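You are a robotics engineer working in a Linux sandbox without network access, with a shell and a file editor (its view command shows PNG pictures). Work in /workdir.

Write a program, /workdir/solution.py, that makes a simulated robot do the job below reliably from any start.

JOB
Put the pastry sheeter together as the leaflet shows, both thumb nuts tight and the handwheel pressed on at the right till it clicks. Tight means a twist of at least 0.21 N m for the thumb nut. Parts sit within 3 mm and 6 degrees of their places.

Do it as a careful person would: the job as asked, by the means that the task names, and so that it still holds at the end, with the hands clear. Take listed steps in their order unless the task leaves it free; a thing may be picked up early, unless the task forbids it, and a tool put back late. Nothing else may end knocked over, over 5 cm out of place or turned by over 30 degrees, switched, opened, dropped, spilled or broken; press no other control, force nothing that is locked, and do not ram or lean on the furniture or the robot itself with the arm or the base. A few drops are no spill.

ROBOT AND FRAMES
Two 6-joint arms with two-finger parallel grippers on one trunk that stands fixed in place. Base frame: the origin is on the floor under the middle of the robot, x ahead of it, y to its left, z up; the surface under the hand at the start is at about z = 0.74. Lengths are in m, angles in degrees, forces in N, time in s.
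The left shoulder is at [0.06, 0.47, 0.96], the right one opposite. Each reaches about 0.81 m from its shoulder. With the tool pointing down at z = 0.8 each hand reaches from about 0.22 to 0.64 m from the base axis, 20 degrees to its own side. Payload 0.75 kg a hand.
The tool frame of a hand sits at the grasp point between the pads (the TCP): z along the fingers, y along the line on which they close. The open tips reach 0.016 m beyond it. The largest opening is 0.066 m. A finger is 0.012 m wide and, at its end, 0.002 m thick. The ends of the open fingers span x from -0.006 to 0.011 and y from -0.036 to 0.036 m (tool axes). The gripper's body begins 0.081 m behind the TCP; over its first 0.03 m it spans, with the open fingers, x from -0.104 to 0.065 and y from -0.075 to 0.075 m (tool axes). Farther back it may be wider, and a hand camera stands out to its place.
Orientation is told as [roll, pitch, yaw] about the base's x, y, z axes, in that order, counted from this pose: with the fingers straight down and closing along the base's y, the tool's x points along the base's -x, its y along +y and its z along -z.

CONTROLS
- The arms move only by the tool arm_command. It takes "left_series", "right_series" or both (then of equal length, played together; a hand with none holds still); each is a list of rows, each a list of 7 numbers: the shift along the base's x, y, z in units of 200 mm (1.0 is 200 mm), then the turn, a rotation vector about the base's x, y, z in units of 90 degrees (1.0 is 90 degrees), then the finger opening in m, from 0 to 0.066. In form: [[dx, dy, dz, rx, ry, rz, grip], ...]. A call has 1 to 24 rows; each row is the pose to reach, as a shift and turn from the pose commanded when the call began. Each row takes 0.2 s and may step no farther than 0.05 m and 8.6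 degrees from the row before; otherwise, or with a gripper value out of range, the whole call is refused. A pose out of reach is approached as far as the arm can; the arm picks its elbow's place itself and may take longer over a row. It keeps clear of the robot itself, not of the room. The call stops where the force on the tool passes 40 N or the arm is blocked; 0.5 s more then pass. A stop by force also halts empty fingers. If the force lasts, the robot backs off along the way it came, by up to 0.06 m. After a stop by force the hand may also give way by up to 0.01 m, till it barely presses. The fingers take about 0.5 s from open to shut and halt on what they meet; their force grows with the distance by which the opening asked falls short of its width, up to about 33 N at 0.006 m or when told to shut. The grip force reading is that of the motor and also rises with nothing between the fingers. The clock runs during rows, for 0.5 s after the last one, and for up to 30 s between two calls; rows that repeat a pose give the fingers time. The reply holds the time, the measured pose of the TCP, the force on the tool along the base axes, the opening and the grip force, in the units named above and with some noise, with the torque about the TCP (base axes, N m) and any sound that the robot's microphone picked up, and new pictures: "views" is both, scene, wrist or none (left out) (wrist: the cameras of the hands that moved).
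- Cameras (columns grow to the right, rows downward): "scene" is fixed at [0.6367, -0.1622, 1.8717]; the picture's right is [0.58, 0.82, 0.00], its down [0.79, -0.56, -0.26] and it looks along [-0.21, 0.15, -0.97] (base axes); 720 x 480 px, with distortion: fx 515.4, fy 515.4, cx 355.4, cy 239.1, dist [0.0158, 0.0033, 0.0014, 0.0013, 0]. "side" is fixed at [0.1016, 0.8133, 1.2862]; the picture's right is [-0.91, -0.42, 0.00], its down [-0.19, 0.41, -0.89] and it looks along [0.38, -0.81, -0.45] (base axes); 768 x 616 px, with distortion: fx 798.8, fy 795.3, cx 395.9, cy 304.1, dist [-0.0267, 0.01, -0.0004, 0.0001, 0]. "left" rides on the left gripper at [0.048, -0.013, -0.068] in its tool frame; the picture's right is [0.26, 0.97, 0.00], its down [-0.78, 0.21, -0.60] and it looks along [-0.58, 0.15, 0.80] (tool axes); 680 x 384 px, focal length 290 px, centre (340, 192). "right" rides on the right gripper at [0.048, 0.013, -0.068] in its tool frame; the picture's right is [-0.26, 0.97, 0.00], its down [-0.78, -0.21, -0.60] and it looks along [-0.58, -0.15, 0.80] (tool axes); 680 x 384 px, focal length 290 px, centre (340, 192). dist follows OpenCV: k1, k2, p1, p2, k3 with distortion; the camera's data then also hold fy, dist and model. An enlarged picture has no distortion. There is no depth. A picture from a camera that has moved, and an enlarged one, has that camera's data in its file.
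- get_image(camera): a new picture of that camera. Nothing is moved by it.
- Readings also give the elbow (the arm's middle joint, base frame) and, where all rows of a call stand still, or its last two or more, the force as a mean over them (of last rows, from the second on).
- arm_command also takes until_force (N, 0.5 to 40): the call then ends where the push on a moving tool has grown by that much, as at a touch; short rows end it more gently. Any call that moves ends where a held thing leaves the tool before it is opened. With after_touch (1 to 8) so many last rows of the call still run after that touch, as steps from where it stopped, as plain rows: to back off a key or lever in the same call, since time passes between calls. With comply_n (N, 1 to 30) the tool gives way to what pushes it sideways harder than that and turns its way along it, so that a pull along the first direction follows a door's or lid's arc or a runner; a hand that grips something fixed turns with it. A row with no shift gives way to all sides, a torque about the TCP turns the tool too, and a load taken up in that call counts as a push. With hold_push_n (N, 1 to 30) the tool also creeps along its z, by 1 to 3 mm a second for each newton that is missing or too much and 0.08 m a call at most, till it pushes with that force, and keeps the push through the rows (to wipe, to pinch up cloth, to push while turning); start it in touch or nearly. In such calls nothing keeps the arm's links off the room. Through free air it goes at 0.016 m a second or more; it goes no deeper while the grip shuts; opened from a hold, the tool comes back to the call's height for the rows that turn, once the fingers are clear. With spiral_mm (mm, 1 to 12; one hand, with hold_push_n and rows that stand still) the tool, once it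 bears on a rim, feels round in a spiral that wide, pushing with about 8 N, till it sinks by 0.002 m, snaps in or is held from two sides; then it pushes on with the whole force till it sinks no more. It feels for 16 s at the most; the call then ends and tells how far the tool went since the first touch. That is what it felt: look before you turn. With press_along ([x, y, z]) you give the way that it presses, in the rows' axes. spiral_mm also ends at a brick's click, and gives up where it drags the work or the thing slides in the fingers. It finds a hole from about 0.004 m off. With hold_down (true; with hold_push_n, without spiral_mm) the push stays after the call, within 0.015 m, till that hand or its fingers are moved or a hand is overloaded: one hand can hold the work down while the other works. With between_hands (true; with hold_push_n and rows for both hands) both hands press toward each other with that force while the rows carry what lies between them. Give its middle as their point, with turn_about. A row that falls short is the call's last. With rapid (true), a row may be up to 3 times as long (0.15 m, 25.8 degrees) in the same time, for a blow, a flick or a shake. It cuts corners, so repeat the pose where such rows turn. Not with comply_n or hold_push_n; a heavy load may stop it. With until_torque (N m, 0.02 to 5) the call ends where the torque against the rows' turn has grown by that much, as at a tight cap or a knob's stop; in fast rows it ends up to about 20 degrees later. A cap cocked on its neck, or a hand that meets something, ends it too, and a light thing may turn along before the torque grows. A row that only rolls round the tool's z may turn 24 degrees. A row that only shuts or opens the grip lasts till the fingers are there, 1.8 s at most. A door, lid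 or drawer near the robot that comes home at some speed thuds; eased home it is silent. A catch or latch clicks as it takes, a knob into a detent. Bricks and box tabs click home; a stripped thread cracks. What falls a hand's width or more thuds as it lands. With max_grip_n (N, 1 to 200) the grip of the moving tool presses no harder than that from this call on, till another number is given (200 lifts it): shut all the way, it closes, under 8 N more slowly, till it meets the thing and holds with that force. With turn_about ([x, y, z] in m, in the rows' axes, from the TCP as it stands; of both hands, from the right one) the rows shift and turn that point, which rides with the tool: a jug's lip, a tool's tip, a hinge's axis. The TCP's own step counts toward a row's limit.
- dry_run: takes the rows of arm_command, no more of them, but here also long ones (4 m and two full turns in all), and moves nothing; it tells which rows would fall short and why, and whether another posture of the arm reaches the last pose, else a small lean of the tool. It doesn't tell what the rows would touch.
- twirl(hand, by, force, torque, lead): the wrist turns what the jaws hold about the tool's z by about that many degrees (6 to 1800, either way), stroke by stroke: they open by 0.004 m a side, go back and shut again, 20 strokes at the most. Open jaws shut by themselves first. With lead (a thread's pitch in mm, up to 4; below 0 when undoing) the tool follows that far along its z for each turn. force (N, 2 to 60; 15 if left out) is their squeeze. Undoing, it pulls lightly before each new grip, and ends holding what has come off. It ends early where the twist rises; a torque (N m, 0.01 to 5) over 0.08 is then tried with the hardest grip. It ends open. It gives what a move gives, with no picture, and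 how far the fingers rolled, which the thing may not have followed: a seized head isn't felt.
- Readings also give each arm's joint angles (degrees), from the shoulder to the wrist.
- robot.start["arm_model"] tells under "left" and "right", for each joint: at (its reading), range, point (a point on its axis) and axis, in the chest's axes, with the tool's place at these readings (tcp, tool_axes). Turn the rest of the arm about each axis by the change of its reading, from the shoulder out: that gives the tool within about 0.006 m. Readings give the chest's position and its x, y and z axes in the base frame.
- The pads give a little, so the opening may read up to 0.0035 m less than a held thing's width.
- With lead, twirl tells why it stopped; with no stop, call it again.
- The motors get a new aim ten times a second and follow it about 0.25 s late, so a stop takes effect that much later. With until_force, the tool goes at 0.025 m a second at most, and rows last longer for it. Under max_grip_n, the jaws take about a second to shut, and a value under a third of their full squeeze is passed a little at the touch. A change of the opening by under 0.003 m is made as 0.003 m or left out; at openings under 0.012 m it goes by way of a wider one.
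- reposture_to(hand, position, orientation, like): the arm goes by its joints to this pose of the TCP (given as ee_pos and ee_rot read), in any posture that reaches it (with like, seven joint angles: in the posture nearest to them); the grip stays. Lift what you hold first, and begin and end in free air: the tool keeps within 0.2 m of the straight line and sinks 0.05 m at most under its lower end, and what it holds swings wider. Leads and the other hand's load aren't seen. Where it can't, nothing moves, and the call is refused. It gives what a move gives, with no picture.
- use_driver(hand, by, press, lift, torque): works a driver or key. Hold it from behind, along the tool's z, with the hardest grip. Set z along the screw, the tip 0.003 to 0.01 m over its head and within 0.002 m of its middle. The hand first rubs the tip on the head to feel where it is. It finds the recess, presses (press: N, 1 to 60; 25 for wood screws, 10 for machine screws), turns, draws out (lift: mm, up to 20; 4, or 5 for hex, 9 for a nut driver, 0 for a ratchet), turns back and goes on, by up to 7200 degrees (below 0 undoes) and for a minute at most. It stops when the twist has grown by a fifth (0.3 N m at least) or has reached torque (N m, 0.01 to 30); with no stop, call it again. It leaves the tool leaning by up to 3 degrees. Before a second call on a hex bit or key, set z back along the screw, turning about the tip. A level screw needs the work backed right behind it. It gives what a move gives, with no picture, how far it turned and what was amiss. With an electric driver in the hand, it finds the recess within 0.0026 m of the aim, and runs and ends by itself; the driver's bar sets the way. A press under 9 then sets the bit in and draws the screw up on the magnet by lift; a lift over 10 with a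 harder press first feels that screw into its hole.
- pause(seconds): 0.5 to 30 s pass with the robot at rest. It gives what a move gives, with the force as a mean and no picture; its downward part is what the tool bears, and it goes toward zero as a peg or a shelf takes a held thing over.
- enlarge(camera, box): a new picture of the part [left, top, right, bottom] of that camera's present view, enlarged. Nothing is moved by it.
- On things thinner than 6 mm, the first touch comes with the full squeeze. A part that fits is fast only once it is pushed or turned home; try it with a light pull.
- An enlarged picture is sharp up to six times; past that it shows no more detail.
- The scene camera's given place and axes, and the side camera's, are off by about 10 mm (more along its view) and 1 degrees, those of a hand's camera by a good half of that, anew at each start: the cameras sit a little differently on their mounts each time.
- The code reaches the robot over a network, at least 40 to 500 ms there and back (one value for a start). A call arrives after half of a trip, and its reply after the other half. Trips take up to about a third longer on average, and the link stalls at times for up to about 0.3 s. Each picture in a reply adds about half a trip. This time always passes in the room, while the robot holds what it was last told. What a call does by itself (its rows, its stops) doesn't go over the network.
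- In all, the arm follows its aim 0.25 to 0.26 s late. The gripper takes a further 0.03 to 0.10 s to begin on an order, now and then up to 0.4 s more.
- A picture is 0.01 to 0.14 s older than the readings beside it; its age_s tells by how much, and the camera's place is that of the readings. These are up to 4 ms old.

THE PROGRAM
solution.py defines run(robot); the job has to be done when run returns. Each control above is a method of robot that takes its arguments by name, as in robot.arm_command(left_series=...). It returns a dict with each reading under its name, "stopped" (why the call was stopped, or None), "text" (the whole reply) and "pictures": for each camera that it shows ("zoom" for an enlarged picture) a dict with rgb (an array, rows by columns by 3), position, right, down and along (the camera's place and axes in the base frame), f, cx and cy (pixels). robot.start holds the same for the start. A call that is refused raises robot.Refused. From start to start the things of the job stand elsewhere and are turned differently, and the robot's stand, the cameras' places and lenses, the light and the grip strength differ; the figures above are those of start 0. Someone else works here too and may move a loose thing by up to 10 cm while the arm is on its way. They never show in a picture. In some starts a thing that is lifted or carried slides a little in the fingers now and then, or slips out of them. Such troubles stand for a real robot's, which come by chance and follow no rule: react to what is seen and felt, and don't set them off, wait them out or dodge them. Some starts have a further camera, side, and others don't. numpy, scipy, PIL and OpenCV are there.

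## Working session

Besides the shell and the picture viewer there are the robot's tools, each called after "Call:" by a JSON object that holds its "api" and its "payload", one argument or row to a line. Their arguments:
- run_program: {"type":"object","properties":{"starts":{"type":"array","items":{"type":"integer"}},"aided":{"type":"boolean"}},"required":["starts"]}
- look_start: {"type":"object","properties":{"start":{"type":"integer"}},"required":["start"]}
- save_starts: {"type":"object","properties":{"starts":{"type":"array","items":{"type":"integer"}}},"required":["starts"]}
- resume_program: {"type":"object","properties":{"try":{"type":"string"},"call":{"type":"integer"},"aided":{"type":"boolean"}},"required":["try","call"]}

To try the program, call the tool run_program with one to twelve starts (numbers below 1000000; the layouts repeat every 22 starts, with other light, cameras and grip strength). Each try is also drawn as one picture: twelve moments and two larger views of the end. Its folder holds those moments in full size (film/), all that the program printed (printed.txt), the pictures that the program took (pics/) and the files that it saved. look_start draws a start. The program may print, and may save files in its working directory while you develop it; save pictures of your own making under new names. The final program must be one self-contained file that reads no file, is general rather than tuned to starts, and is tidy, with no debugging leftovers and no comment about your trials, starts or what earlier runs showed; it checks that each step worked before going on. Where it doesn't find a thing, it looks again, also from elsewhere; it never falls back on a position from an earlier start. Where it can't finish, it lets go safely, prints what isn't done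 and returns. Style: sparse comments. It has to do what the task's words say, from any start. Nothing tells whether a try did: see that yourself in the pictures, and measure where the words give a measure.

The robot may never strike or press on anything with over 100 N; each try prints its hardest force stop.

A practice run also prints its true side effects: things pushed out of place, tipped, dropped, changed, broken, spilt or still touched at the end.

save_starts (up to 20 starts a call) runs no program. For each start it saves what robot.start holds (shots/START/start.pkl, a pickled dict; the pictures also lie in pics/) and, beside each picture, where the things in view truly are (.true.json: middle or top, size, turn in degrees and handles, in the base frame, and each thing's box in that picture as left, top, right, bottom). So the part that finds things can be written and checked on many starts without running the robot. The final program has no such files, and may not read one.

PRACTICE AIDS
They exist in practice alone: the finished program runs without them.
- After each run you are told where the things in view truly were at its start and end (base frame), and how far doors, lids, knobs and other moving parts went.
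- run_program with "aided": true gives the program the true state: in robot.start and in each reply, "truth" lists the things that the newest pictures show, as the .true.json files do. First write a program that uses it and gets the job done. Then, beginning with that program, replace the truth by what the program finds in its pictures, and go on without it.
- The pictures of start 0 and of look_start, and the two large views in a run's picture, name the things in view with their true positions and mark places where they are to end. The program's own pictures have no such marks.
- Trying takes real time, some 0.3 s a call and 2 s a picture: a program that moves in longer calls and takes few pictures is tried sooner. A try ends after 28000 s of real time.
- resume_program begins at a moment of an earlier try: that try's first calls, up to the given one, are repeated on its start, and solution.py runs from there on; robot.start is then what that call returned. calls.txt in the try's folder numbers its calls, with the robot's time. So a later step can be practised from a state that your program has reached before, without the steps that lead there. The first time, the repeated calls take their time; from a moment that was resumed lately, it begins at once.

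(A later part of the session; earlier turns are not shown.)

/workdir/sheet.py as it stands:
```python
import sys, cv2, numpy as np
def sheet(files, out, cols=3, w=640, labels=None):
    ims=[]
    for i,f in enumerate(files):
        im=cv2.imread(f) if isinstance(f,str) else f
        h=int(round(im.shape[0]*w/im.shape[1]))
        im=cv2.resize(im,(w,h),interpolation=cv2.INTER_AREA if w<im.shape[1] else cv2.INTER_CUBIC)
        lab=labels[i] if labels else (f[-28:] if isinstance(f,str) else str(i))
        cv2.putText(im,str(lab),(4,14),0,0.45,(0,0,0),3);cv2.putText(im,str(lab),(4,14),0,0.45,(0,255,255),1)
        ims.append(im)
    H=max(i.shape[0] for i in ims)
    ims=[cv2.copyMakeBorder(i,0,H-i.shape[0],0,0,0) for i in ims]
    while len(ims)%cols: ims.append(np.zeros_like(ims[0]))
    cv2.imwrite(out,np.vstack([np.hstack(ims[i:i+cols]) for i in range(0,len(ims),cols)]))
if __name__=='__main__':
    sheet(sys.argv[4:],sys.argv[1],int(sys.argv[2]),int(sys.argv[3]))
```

Call:
{"api": "run_program", "payload": {
  "starts": [0],
  "aided": true
}}

```text
start 0: the program ran to its end; ended at 1 s after 11 calls; force stops 0; side effects: none; picture: runs/004_start0/film.png
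truly, at the start (base frame, m): flour pan middle [0.354, -0.331, 0.763], turned -101.0 degrees; lower bearing middle [0.407, 0.236, 0.768], turned -177.0 degrees; lower bearing middle [0.351, 0.204, 0.768], turned -1.0 degrees; gap block middle [0.431, 0.154, 0.775], turned 113.0 degrees; gap block middle [0.521, 0.404, 0.775], turned -32.0 degrees; top block middle [0.498, 0.126, 0.768], turned -110.0 degrees; top block middle [0.426, 0.355, 0.768], turned 93.0 degrees; steel roller middle [0.563, 0.251, 0.777], turned -11.0 degrees; wooden roller middle [0.643, 0.243, 0.777], turned -11.0 degrees; dough table middle [0.439, -0.317, 0.766], turned -101.0 degrees; dough table middle [0.487, -0.439, 0.766], turned -102.0 degrees; finger guard middle [0.331, 0.011, 0.777], turned -101.0 degrees; bridge plate middle [0.482, 0.276, 0.777], turned -101.0 degrees; thumb nut middle [0.282, -0.286, 0.764], turned -101.0 degrees; thumb nut middle [0.354, -0.45, 0.749], turned 172.0 degrees; handwheel middle [0.314, -0.188, 0.793], turned -11.0 degrees
truly, at the end (base frame, m): flour pan middle [0.354, -0.331, 0.763], turned -101.0 degrees; lower bearing middle [0.407, 0.236, 0.768], turned -177.0 degrees; lower bearing middle [0.351, 0.204, 0.768], turned -1.0 degrees; gap block middle [0.431, 0.154, 0.775], turned 113.0 degrees; gap block middle [0.521, 0.404, 0.775], turned -32.0 degrees; top block middle [0.498, 0.126, 0.768], turned -110.0 degrees; top block middle [0.426, 0.355, 0.768], turned 93.0 degrees; steel roller middle [0.563, 0.251, 0.777], turned -11.0 degrees; wooden roller middle [0.643, 0.243, 0.777], turned -11.0 degrees; dough table middle [0.439, -0.317, 0.766], turned -101.0 degrees; dough table middle [0.487, -0.439, 0.766], turned -102.0 degrees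; finger guard middle [0.331, 0.011, 0.777], turned -101.0 degrees; bridge plate middle [0.482, 0.276, 0.777], turned -101.0 degrees; thumb nut middle [0.282, -0.286, 0.764], turned -101.0 degrees; thumb nut middle [0.354, -0.45, 0.749], turned 172.0 degrees; handwheel middle [0.314, -0.188, 0.793], turned -11.0 degrees
[{'name': 'flour pan', 'centre': [0.354, -0.331, 0.763], 'size': [0.15, 0.045, 0.016], 'yaw': -101.0, 'tilt': 0, 'foot_top_z': [0.755, 0.771]}, {'name': 'lower bearing', 'centre': [0.407, 0.236, 0.768], 'size': [0.021, 0.034, 0.027], 'yaw': -177.0, 'tilt': 0, 'foot_top_z': [0.755, 0.781]}, {'name': 'lower bearing', 'centre': [0.351, 0.204, 0.768], 'size': [0.021, 0.034, 0.027], 'yaw': -1.0, 'tilt': 0, 'foot_top_z': [0.755, 0.781]}, {'name': 'gap block', 'centre': [0.431, 0.154, 0.775], 'size': [0.021, 0.034, 0.041], 'yaw': 113.0, 'tilt': 0, 'foot_top_z': [0.755, 0.796]}, {'name': 'gap block', 'centre': [0.521, 0.404, 0.775], 'size': [0.021, 0.034, 0.041], 'yaw': -32.0, 'tilt': 0, 'foot_top_z': [0.755, 0.796]}, {'name': 'top block', 'centre': [0.498, 0.126, 0.768], 'size': [0.021, 0.034, 0.027], 'yaw': -110.0, 'tilt': 0, 'foot_top_z': [0.755, 0.782]}, {'name': 'top block', 'centre': [0.426, 0.355, 0.768], 'size': [0.021, 0.034, 0.027], 'yaw': 93.0, 'tilt': 0, 'foot_top_z': [0.755, 0.782]}, {'name': 'steel roller', 'centre': [0.563, 0.251, 0.777], 'size': [0.038, 0.038, 0.217], 'yaw': -11.0, 'tilt': 90, 'foot_top_z': [0.756, 0.798]}, {'name': 'wooden roller', 'centre': [0.643, 0.243, 0.777], 'size': [0.038, 0.038, 0.2], 'yaw': -11.0, 'tilt': 90, 'foot_top_z': [0.756, 0.798]}, {'name': 'dough table', 'centre': [0.439, -0.317, 0.766], 'size': [0.178, 0.056, 0.023], 'yaw': -101.0, 'tilt': 0, 'foot_top_z': [0.755, 0.778]}, {'name': 'dough table', 'centre': [0.487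, -0.439, 0.766], 'size': [0.178, 0.056, 0.023], 'yaw': -102.0, 'tilt': 0, 'foot_top_z': [0.755, 0.778]}, {'name': 'finger guard', 'centre': [0.331, 0.011, 0.777], 'size': [0.159, 0.003, 0.045], 'yaw': -101.0, 'tilt': 0, 'foot_top_z': [0.755, 0.8]}, {'name': 'bridge plate', 'centre': [0.482, 0.276, 0.777], 'size': [0.192, 0.06, 0.028], 'yaw': -101.0, 'tilt': 0, 'foot_top_z': [0.763, 0.791]}, {'name': 'thumb nut', 'centre': [0.282, -0.286, 0.764], 'size': [0.029, 0.029, 0.018], 'yaw': -101.0, 'tilt': 0, 'foot_top_z': [0.755, 0.773]}, {'name': 'thumb nut', 'centre': [0.354, -0.45, 0.749], 'size': [0.029, 0.029, 0.018], 'yaw': 172.0, 'tilt': 0, 'foot_top_z': [0.74, 0.758]}, {'name': 'handwheel', 'centre': [0.314, -0.188, 0.793], 'size': [0.076, 0.076, 0.047], 'yaw': -11.0, 'tilt': 90, 'foot_top_z': [0.753, 0.833]}]
dict_keys(['stopped', 'text', '5.55 times; it has an f, cx and cy of its own', 'truth', 'pictures'])
```

```bash
cd /workdir; ls runs/004_start0/pics; cat runs/004_start0/calls.txt; p=runs/004_start0/pics; python3 sheet.py v/a.png 2 768 $(ls $p/*zoom*.png | head -5)
```

```text
000_left.json
000_left.png
000_right.json
000_right.png
000_scene.json
000_scene.png
000_side.json
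000_side.png
001_zoom.json
001_zoom.png
002_zoom.json
002_zoom.png
003_zoom.json
003_zoom.png
004_zoom.json
004_zoom.png
005_zoom.json
005_zoom.png
006_zoom.json
006_zoom.png
007_zoom.json
007_zoom.png
008_zoom.json
008_zoom.png
009_zoom.json
009_zoom.png
010_zoom.json
010_zoom.png
011_zoom.json
011_zoom.png
1 0.1 s enlarge
2 0.2 s enlarge
3 0.3 s enlarge
4 0.4 s enlarge
5 0.5 s enlarge
6 0.6 s enlarge
7 0.7 s enlarge
8 0.8 s enlarge
9 0.9 s enlarge
10 1.0 s enlarge
11 1.1 s enlarge
```

View /workdir/v/a.png

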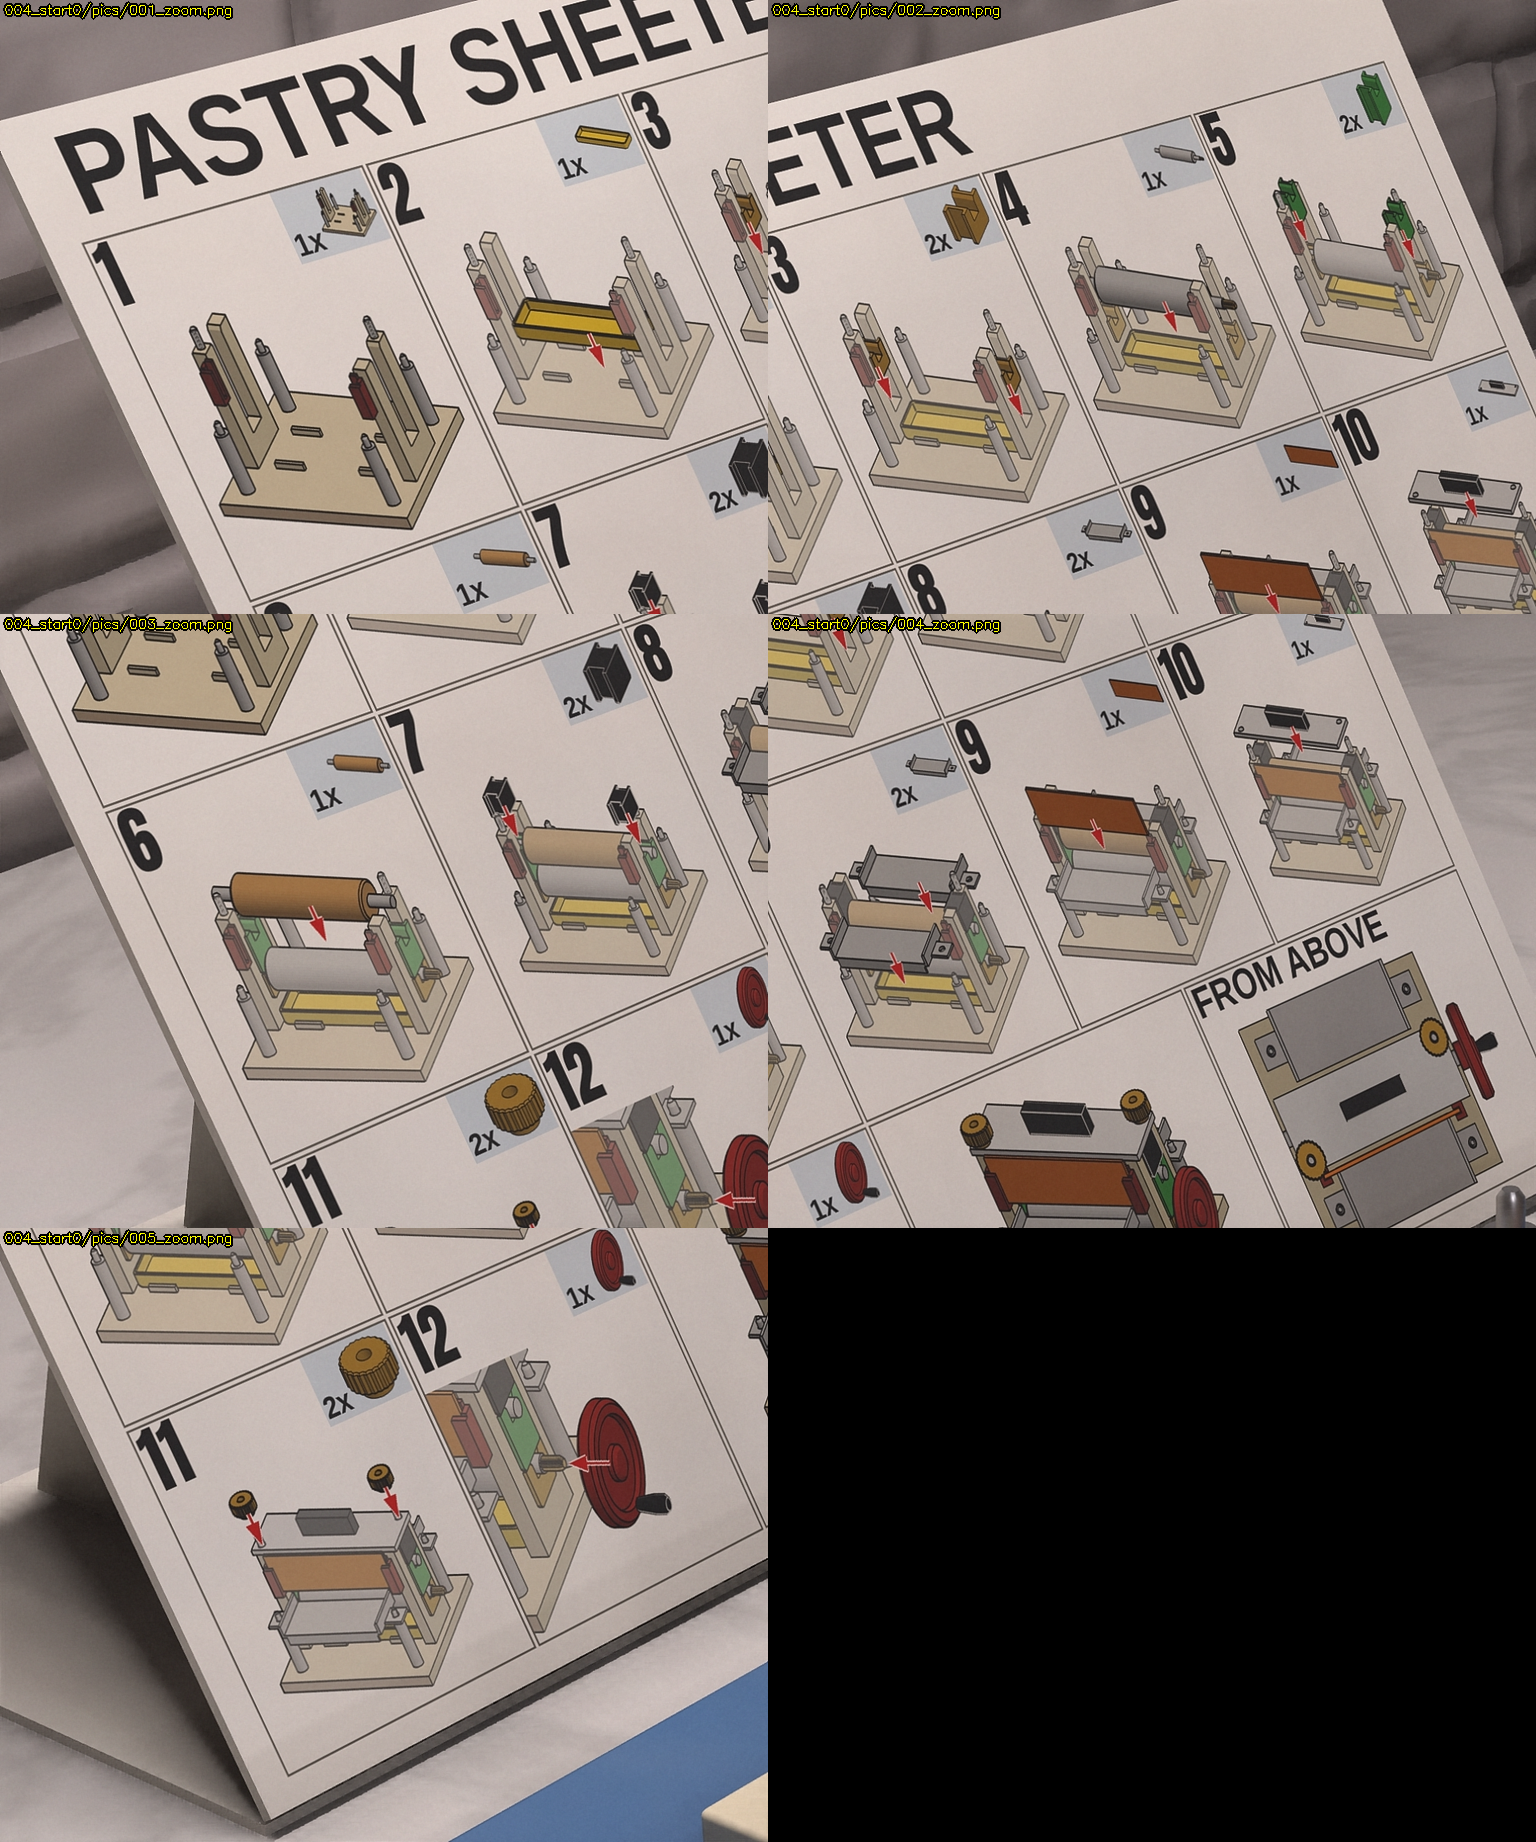

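```bash
cd /workdir; p=runs/004_start0/pics; python3 sheet.py v/a.png 2 900 $(ls $p/*zoom*.png | tail -6)
```

```text
(no output)
```

View /workdir/v/a.png

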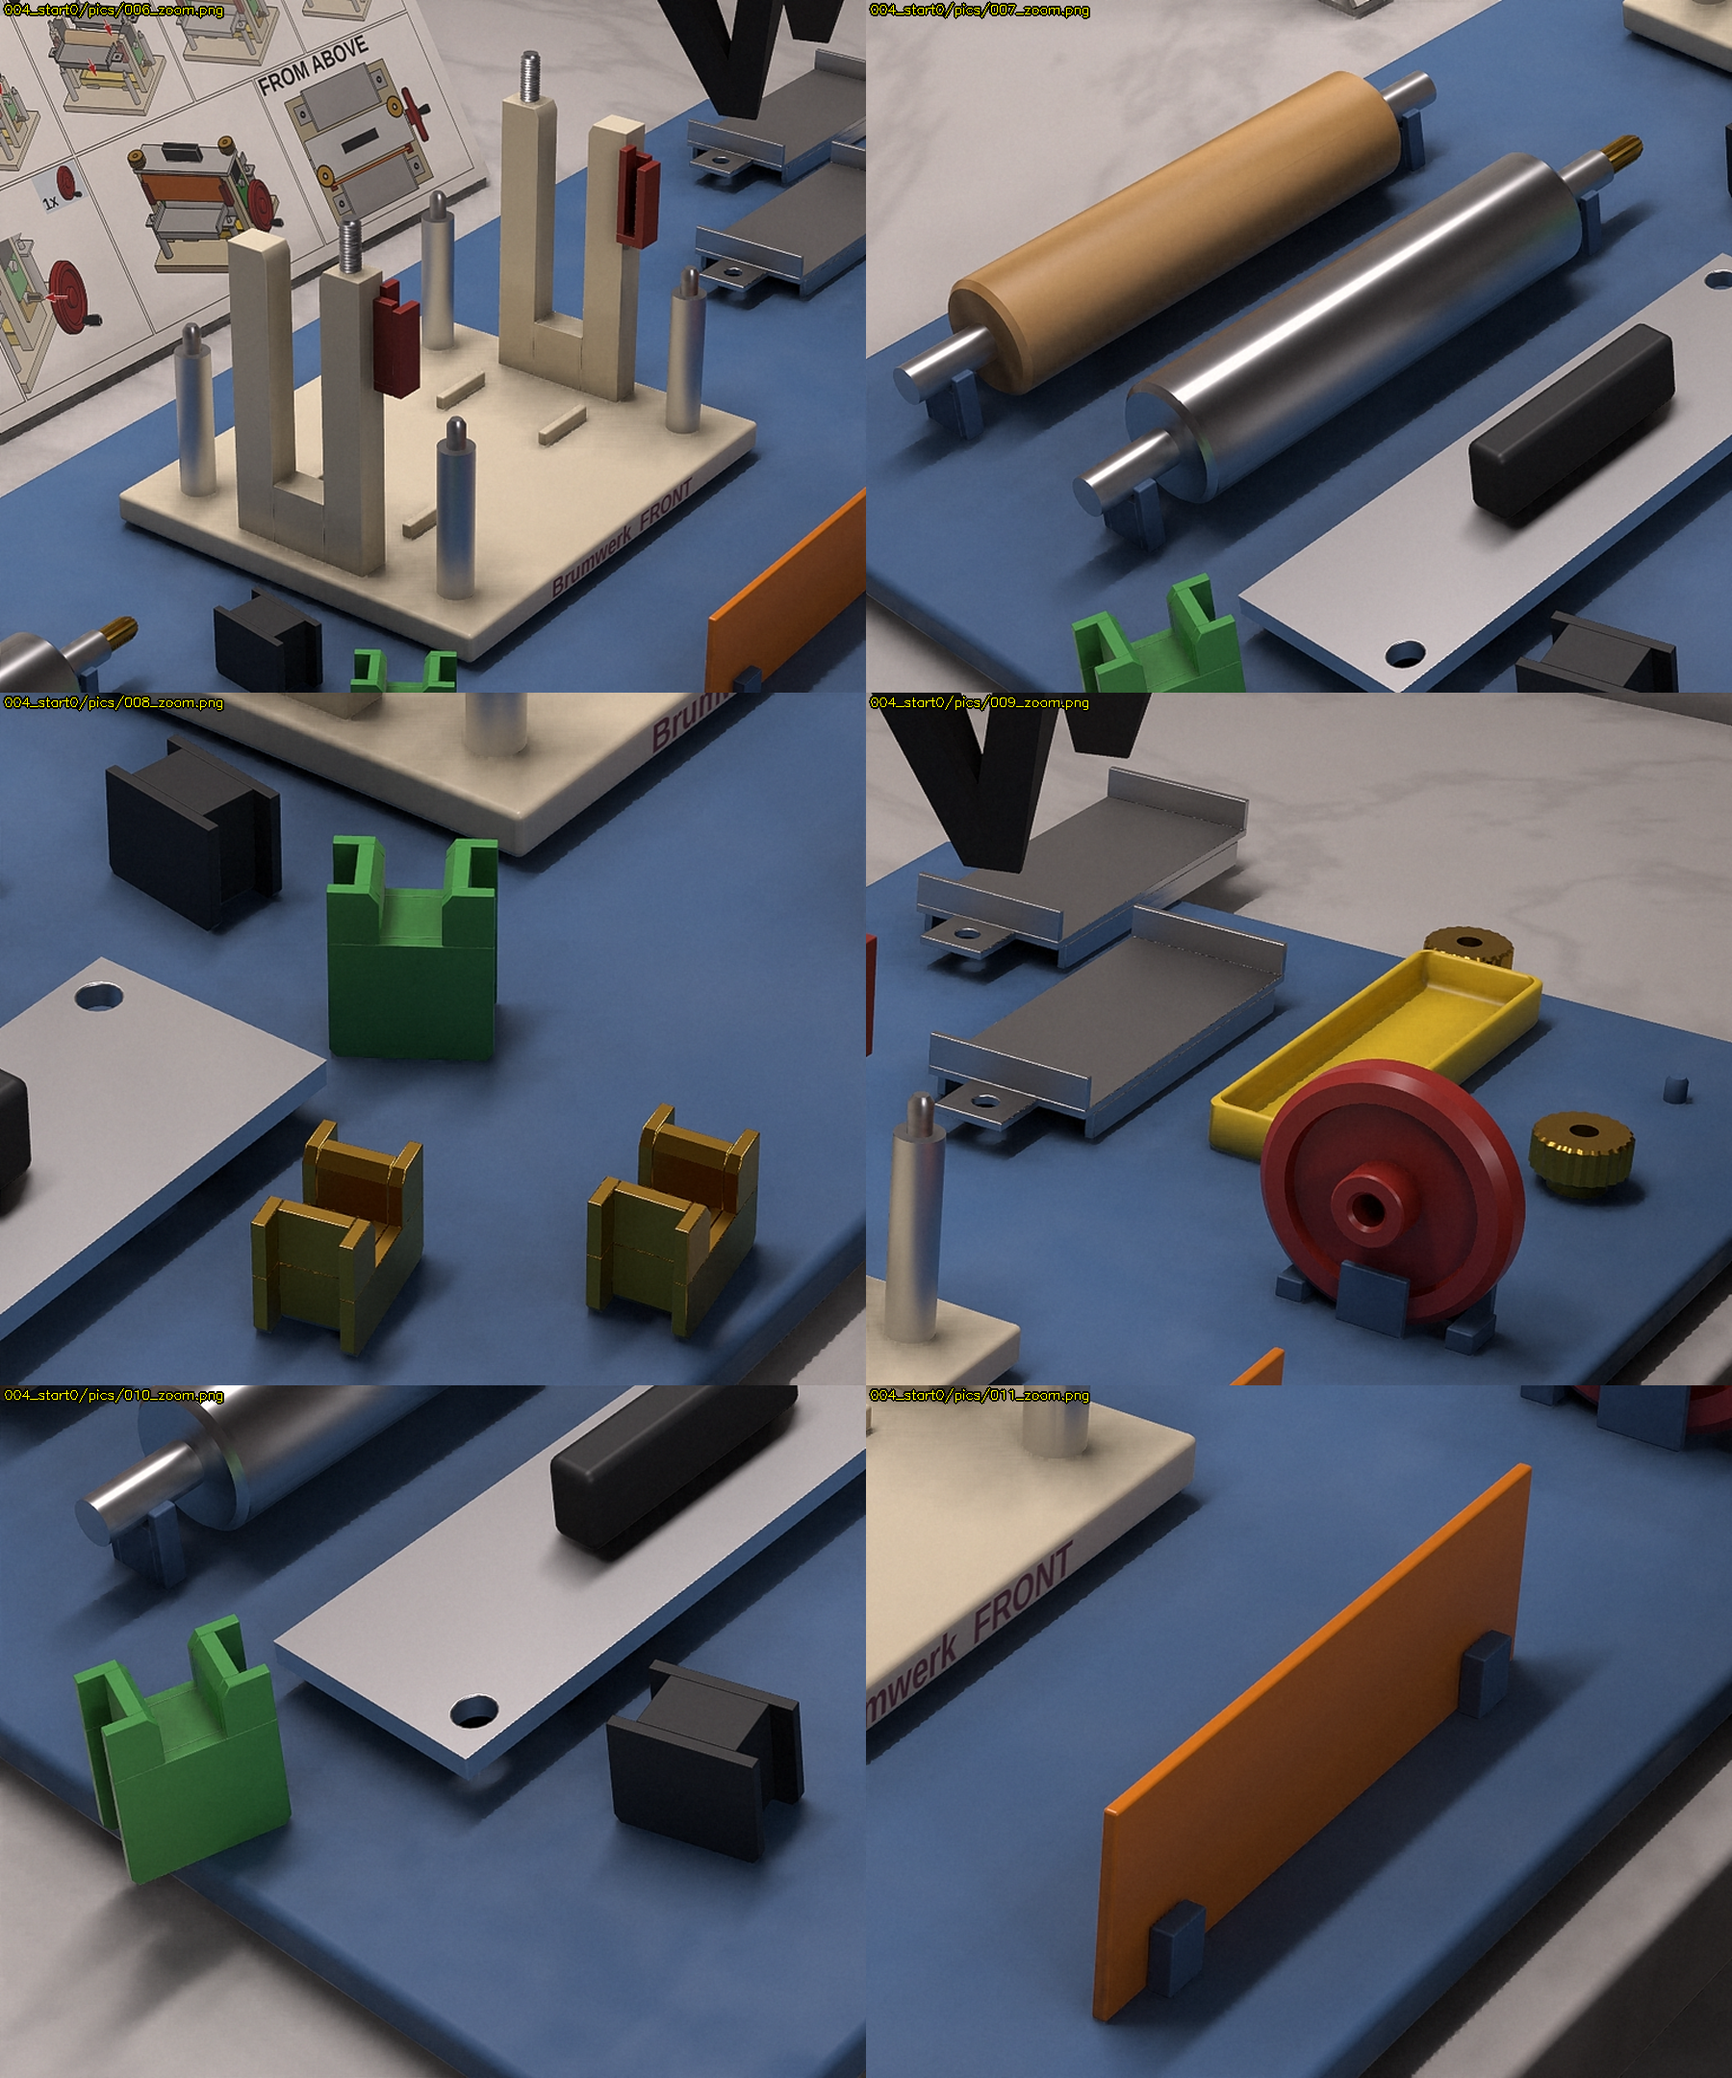

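View /workdir/runs/004_start0/film.png

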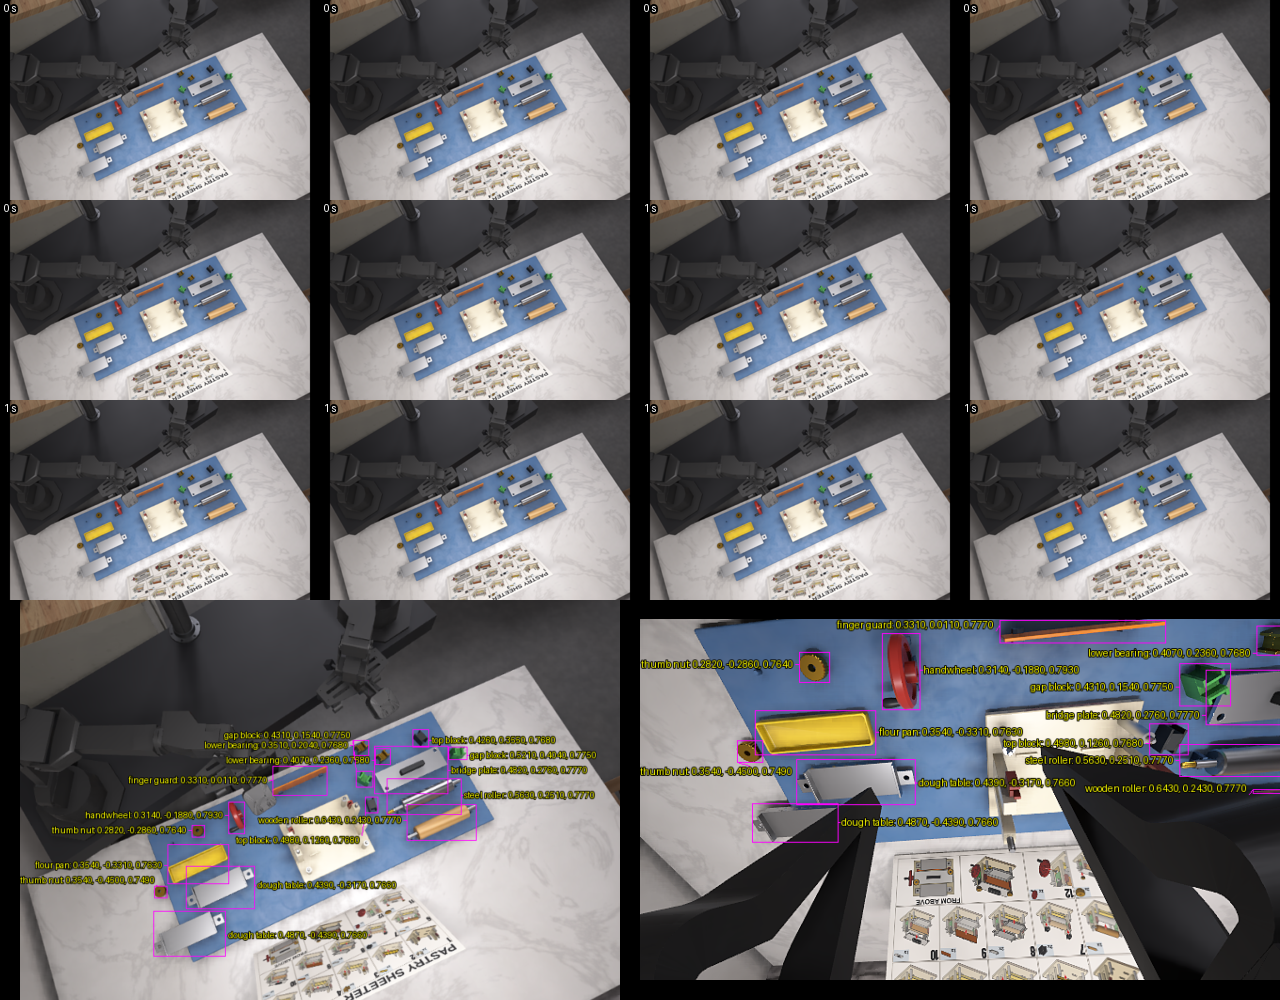

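Call:
{"api": "run_program", "payload": {
  "starts": [0]
}}

```text
start 0: the program ran to its end; ended at 33 s after 27 calls; force stops 0; side effects: none; picture: runs/005_start0/film.png
truly, at the start (base frame, m): flour pan middle [0.354, -0.331, 0.763], turned -101.0 degrees; lower bearing middle [0.407, 0.236, 0.768], turned -177.0 degrees; lower bearing middle [0.351, 0.204, 0.768], turned -1.0 degrees; gap block middle [0.431, 0.154, 0.775], turned 113.0 degrees; gap block middle [0.521, 0.404, 0.775], turned -32.0 degrees; top block middle [0.498, 0.126, 0.768], turned -110.0 degrees; top block middle [0.426, 0.355, 0.768], turned 93.0 degrees; steel roller middle [0.563, 0.251, 0.777], turned -11.0 degrees; wooden roller middle [0.643, 0.243, 0.777], turned -11.0 degrees; dough table middle [0.439, -0.317, 0.766], turned -101.0 degrees; dough table middle [0.487, -0.439, 0.766], turned -102.0 degrees; finger guard middle [0.331, 0.011, 0.777], turned -101.0 degrees; bridge plate middle [0.482, 0.276, 0.777], turned -101.0 degrees; thumb nut middle [0.282, -0.286, 0.764], turned -101.0 degrees; thumb nut middle [0.354, -0.45, 0.749], turned 172.0 degrees; handwheel middle [0.314, -0.188, 0.793], turned -11.0 degrees
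truly, at the end (base frame, m): flour pan middle [0.354, -0.331, 0.763], turned -101.0 degrees; lower bearing middle [0.407, 0.236, 0.768], turned -177.0 degrees; lower bearing middle [0.351, 0.204, 0.768], turned -1.0 degrees; gap block middle [0.431, 0.154, 0.775], turned 113.0 degrees; gap block middle [0.521, 0.404, 0.775], turned -32.0 degrees; top block middle [0.498, 0.126, 0.768], turned -110.0 degrees; top block middle [0.426, 0.355, 0.768], turned 93.0 degrees; steel roller middle [0.563, 0.251, 0.777], turned -11.0 degrees; wooden roller middle [0.643, 0.243, 0.777], turned -11.0 degrees; dough table middle [0.439, -0.317, 0.766], turned -101.0 degrees; dough table middle [0.487, -0.439, 0.766], turned -102.0 degrees; finger guard middle [0.331, 0.011, 0.777], turned -101.0 degrees; bridge plate middle [0.482, 0.276, 0.777], turned -101.0 degrees; thumb nut middle [0.282, -0.286, 0.764], turned -101.0 degrees; thumb nut middle [0.354, -0.45, 0.749], turned 172.0 degrees; handwheel middle [0.314, -0.188, 0.793], turned -11.0 degrees
gles: [26.7, -16.5, 0.0, 108.9, 0.2, 88.3, 26.7]
right_elbow: [0.035, -0.4831, 1.2649]
left joints allow a turn about the tool's z of: [90.0, -250.0]
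chest position: [0.0002, -0.0001, 0.9598]
chest axes: [[1.0, 0.0, 0.0], [0.0, 1.0, 0.0], [0.0, 0.0, 1.0]]
left t 25.9 [0.33 0.3  1.  ] err [ 0.1  0.8 -0.7] [ 0.4  0.9 -0.3] F [5.2, -2.6, 2.8] q [32.0, -5.7, 0.0, 108.2, 0.2, 78.5, 31.6]
left t 27.3 [0.33 0.3  1.  ] err [ 0.1  0.8 -0.7] [ 0.4  0.9 -0.3] F [5.4, -3.0, 1.5] q [32.0, -5.7, 0.0, 108.2, 0.2, 78.5, 31.6]
1.4951250553131104 0.0658 0.1
left t 28.9 [0.33 0.3  1.  ] err [ 0.1  0.8 -0.7] [0.4 0.9 0.1] F [4.0, -3.1, 0.2] q [32.0, -5.7, 0.0, 108.2, 0.2, 78.5, 32.1]
1.3906407356262207 0.0398 0.0
left t 30.5 [0.33 0.3  1.  ] err [ 0.1  0.8 -0.7] [0.4 0.9 0.1] F [4.4, -2.3, 0.8] q [32.0, -5.7, 0.0, 108.2, 0.2, 78.5, 32.1]
1.4312431812286377 0.0199 0.1
left t 32.1 [0.33 0.3  1.  ] err [ 0.1  0.8 -0.7] [0.4 0.9 0.1] F [5.1, -2.7, 0.0] q [32.0, -5.7, 0.0, 108.2, 0.2, 78.5, 32.1]
1.1997218132019043 0.0 25.6
taken dict_keys(['stopped', 'text', 'taken', 'pictures']) 0.4547920227050781
3.76 times; it has an f, cx and cy of its own dict_keys(['stopped', 'text', '3.76 times; it has an f, cx and cy of its own', 'pictures']) 0.3191030025482178 (384, 680, 3)
3.84 times; it has an f, cx and cy of its own (384, 680, 3)
{'stopped': None, 'text': 'left hand would fall short: row 2 (row 2: the arm is stretched; short by 0.333 m and 0.0 degrees; no clear posture reaches the last pose from here)', 'left hand would fall short': 'row 2 (row 2: the arm is stretched; short by 0.333 m and 0.0 degrees; no clear posture reaches the last pose from here)', 'pictures': {}}
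time: 33.5
left_ee_pos: [0.3301, 0.3008, 0.9993]
left_ee_rot: [0.4, 0.9, 0.1]
left_contact_force: [4.1, -2.0, 0.5]
left_mean force: [4.3, -2.18, 0.83]
left_moment: [0.03, 0.02, -0.02]
left_opening: 0.0
left_gripper_force: 26.2
left_joint angles: [32.0, -5.7, 0.0, 108.2, 0.2, 78.5, 32.1]
left_elbow: [0.085, 0.454, 1.2639]
right_ee_pos: [0.3001, -0.3484, 1.0524]
right_ee_rot: [-0.1, 0.6, -0.1]
right_contact_force: [6.3, 3.6, 1.8]
right_mean force: [5.3, 3.5, 1.91]
right_moment: [0.07, -0.18, -0.04]
right_opening: 0.0661
right_gripper_force: 0.1
right_joint angles: [26.7, -16.5, 0.0, 108.9, 0.2, 88.3, 26.7]
right_elbow: [0.035, -0.4831, 1.2649]
chest position: [0.0002, -0.0001, 0.9598]
chest axes: [[1.0, 0.0, 0.0], [0.0, 1.0, 0.0], [0.0, 0.0, 1.0]]
/workdir/runs/005_start0 ['.link', 'solution.py', 'printed.txt', 'pics'] 2
```

```bash
cd /workdir; head -24 runs/005_start0/printed.txt | cut -c1-200; p=runs/005_start0/pics; ls $p/*.png; python3 sheet.py v/a.png 4 480 $(ls $p/*zoom*.png | head -8)
```

```text
right t 1.8 [ 0.3  -0.35  1.05] err [0.8 3.1 2.5] [-0.1  0.6  0.1] F [5.2, 3.5, 2.6] q [27.0, -16.4, 0.0, 108.7, 0.2, 88.3, 26.9]
1.2354884147644043
left t 3.8 [0.33 0.3  1.  ] err [-0.6  0.4  0.6] [ 0.7  1.4 -0.1] F [5.2, -4.2, 0.8] q [32.1, -5.5, 0.0, 107.8, 0.2, 79.2, 31.9]
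zoom 0.8295903205871582
left t 5.7 [0.33 0.3  1.  ] err [-0.8  0.6  0.2] [ 0.5  1.2 -0.1] F [6.6, -4.3, 1.6] q [32.1, -5.7, 0.0, 108.1, 0.2, 78.9, 31.9]
zoom 0.8892838954925537
left t 8.7 [0.33 0.3  1.  ] err [-0.7  0.8  0.1] [ 1.   1.  -0.1] F [2.4, -1.3, -0.8] q [32.3, -5.7, 0.0, 108.1, -0.3, 78.9, 97.3]
zoom 0.7346439361572266
left t 10.6 [0.33 0.3  1.  ] err [-0.7  0.8  0.1] [ 1.   1.  -0.1] F [1.7, -1.4, -0.1] q [32.3, -5.7, 0.0, 108.1, -0.3, 78.9, 97.3]
zoom 0.6940910816192627
left t 14.3 [0.33 0.3  1.  ] err [ 0.1  1.4 -0.3] [ 0.6  1.  -0. ] F [1.9, -1.0, 0.0] q [31.9, -5.7, 0.0, 108.2, 0.1, 78.7, 6.9]
zoom 0.8368101119995117
left t 16.1 [0.33 0.3  1.  ] err [ 0.1  1.3 -0.3] [ 0.6  1.  -0. ] F [1.6, -1.7, -0.4] q [31.9, -5.7, 0.0, 108.2, 0.1, 78.7, 6.9]
zoom 0.6613473892211914
left t 19.8 [0.33 0.3  1.  ] err [-1.4  1.3 -0.1] [0.5 1.5 0.5] F [-1.8, 2.3, -3.3] q [31.9, -5.7, 0.0, 108.1, 0.3, 79.1, -82.7]
zoom 0.8734371662139893
left t 21.6 [0.33 0.3  1.  ] err [-1.4  1.3 -0.1] [0.5 1.5 0.1] F [-2.4, 1.0, -1.1] q [31.9, -5.7, 0.0, 108.1, 0.3, 79.1, -83.1]
zoom 0.6833033561706543
time: 21.6
left_ee_pos: [0.3286, 0.3013, 0.9999]
left_ee_rot: [-1.6, -0.2, -114.9]
left_contact_force: [-2.4, 1.0, -1.1]
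left_mean force: [-1.98, 1.57, -2.3]
left_moment: [0.0, 0.0, -0.01]
runs/005_start0/pics/000_left.png
runs/005_start0/pics/000_right.png
runs/005_start0/pics/000_scene.png
runs/005_start0/pics/000_side.png
runs/005_start0/pics/003_zoom.png
runs/005_start0/pics/006_zoom.png
runs/005_start0/pics/008_zoom.png
runs/005_start0/pics/010_zoom.png
runs/005_start0/pics/013_zoom.png
runs/005_start0/pics/015_zoom.png
runs/005_start0/pics/018_zoom.png
runs/005_start0/pics/020_zoom.png
runs/005_start0/pics/023_left.png
runs/005_start0/pics/024_left.png
runs/005_start0/pics/025_left.png
runs/005_start0/pics/026_left.png
runs/005_start0/pics/028_left.png
runs/005_start0/pics/029_zoom.png
runs/005_start0/pics/030_zoom.png
```

View /workdir/v/a.png

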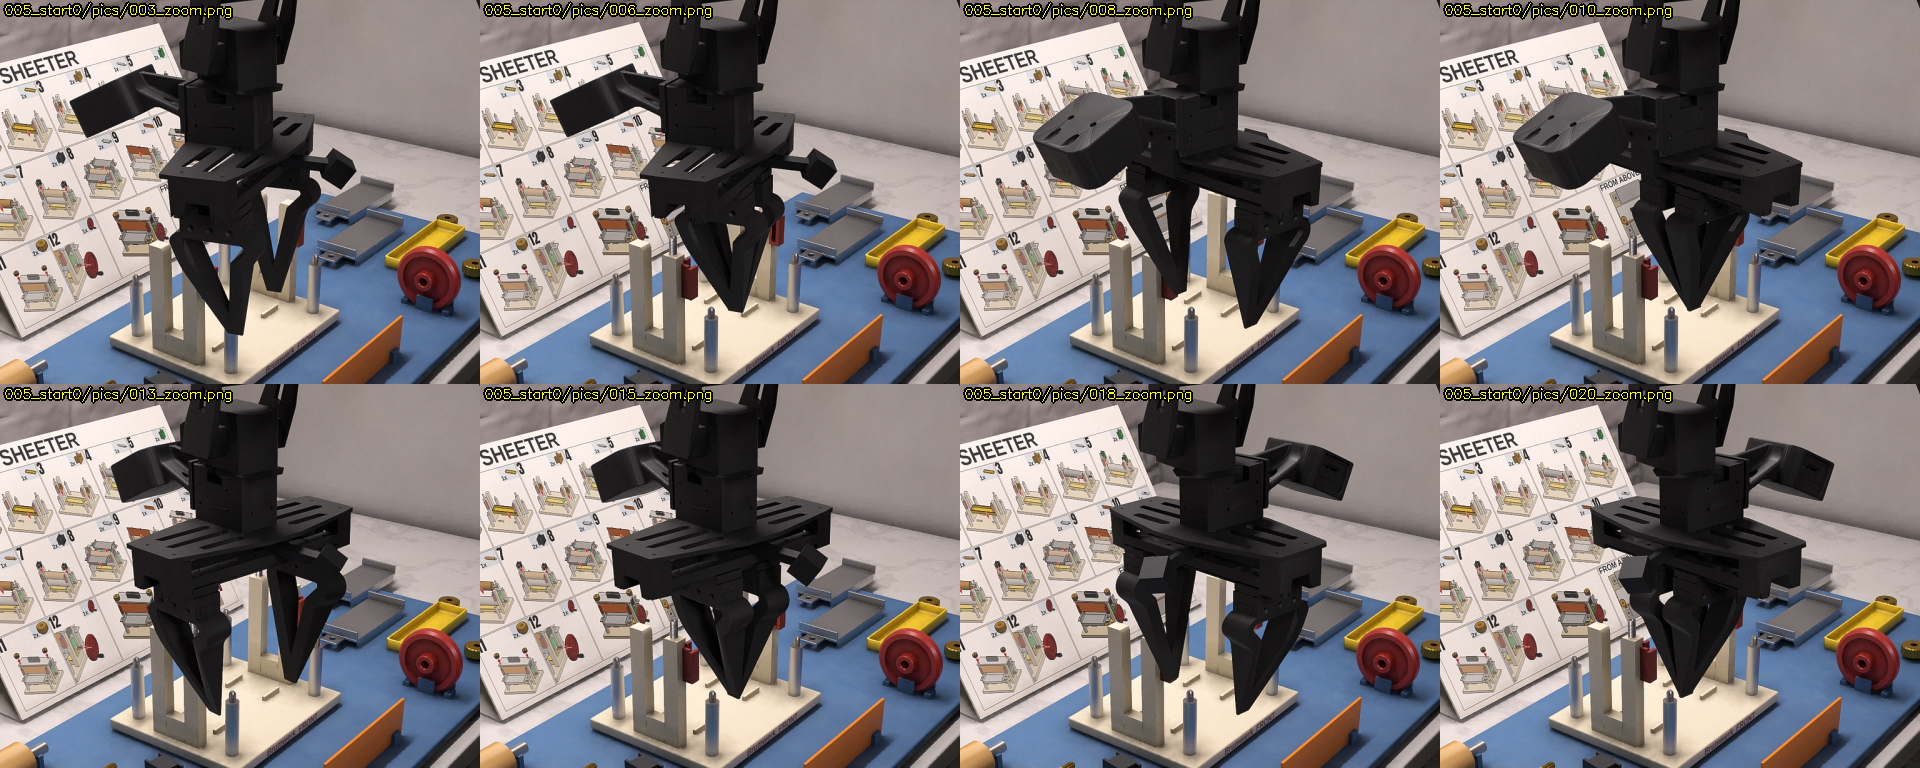

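```bash
cd /workdir; p=runs/005_start0/pics; python3 sheet.py v/a.png 2 680 $p/02[3-6]_left.png $p/029_zoom.png $p/030_zoom.png; cat $p/029_zoom.json; cat $p/030_zoom.json;  cat $p/028_left.json; cat runs/005_start0/calls.txt | tail -12
```

```text
{"position": [0.2829, 0.2868, 1.0688], "right": [-0.258, 0.9661, 0.0099], "down": [0.7846, 0.2035, 0.5857], "along": [0.5637, 0.1588, -0.8105], "f": 1093.3, "cx": 340.0, "cy": 195.8, "age_s": 0.033}{"position": [0.2829, 0.2868, 1.0688], "right": [-0.258, 0.9661, 0.0099], "down": [0.7846, 0.2035, 0.5857], "along": [0.5637, 0.1588, -0.8105], "f": 1115.2, "cx": 493.6, "cy": 199.7, "age_s": 0.047}{"position": [0.2829, 0.2868, 1.0688], "right": [-0.258, 0.9661, 0.0099], "down": [0.7846, 0.2035, 0.5857], "along": [0.5637, 0.1588, -0.8105], "f": 290.4, "cx": 340.0, "cy": 192.0, "age_s": 0.043}16 21.6 s arm_command
17 21.7 s enlarge
18 25.9 s arm_command
19 27.3 s arm_command
20 28.9 s arm_command
21 30.5 s arm_command
22 32.1 s arm_command
23 32.1 s get_image
24 32.2 s enlarge
25 32.3 s enlarge
26 32.4 s dry_run
27 33.5 s pause
```

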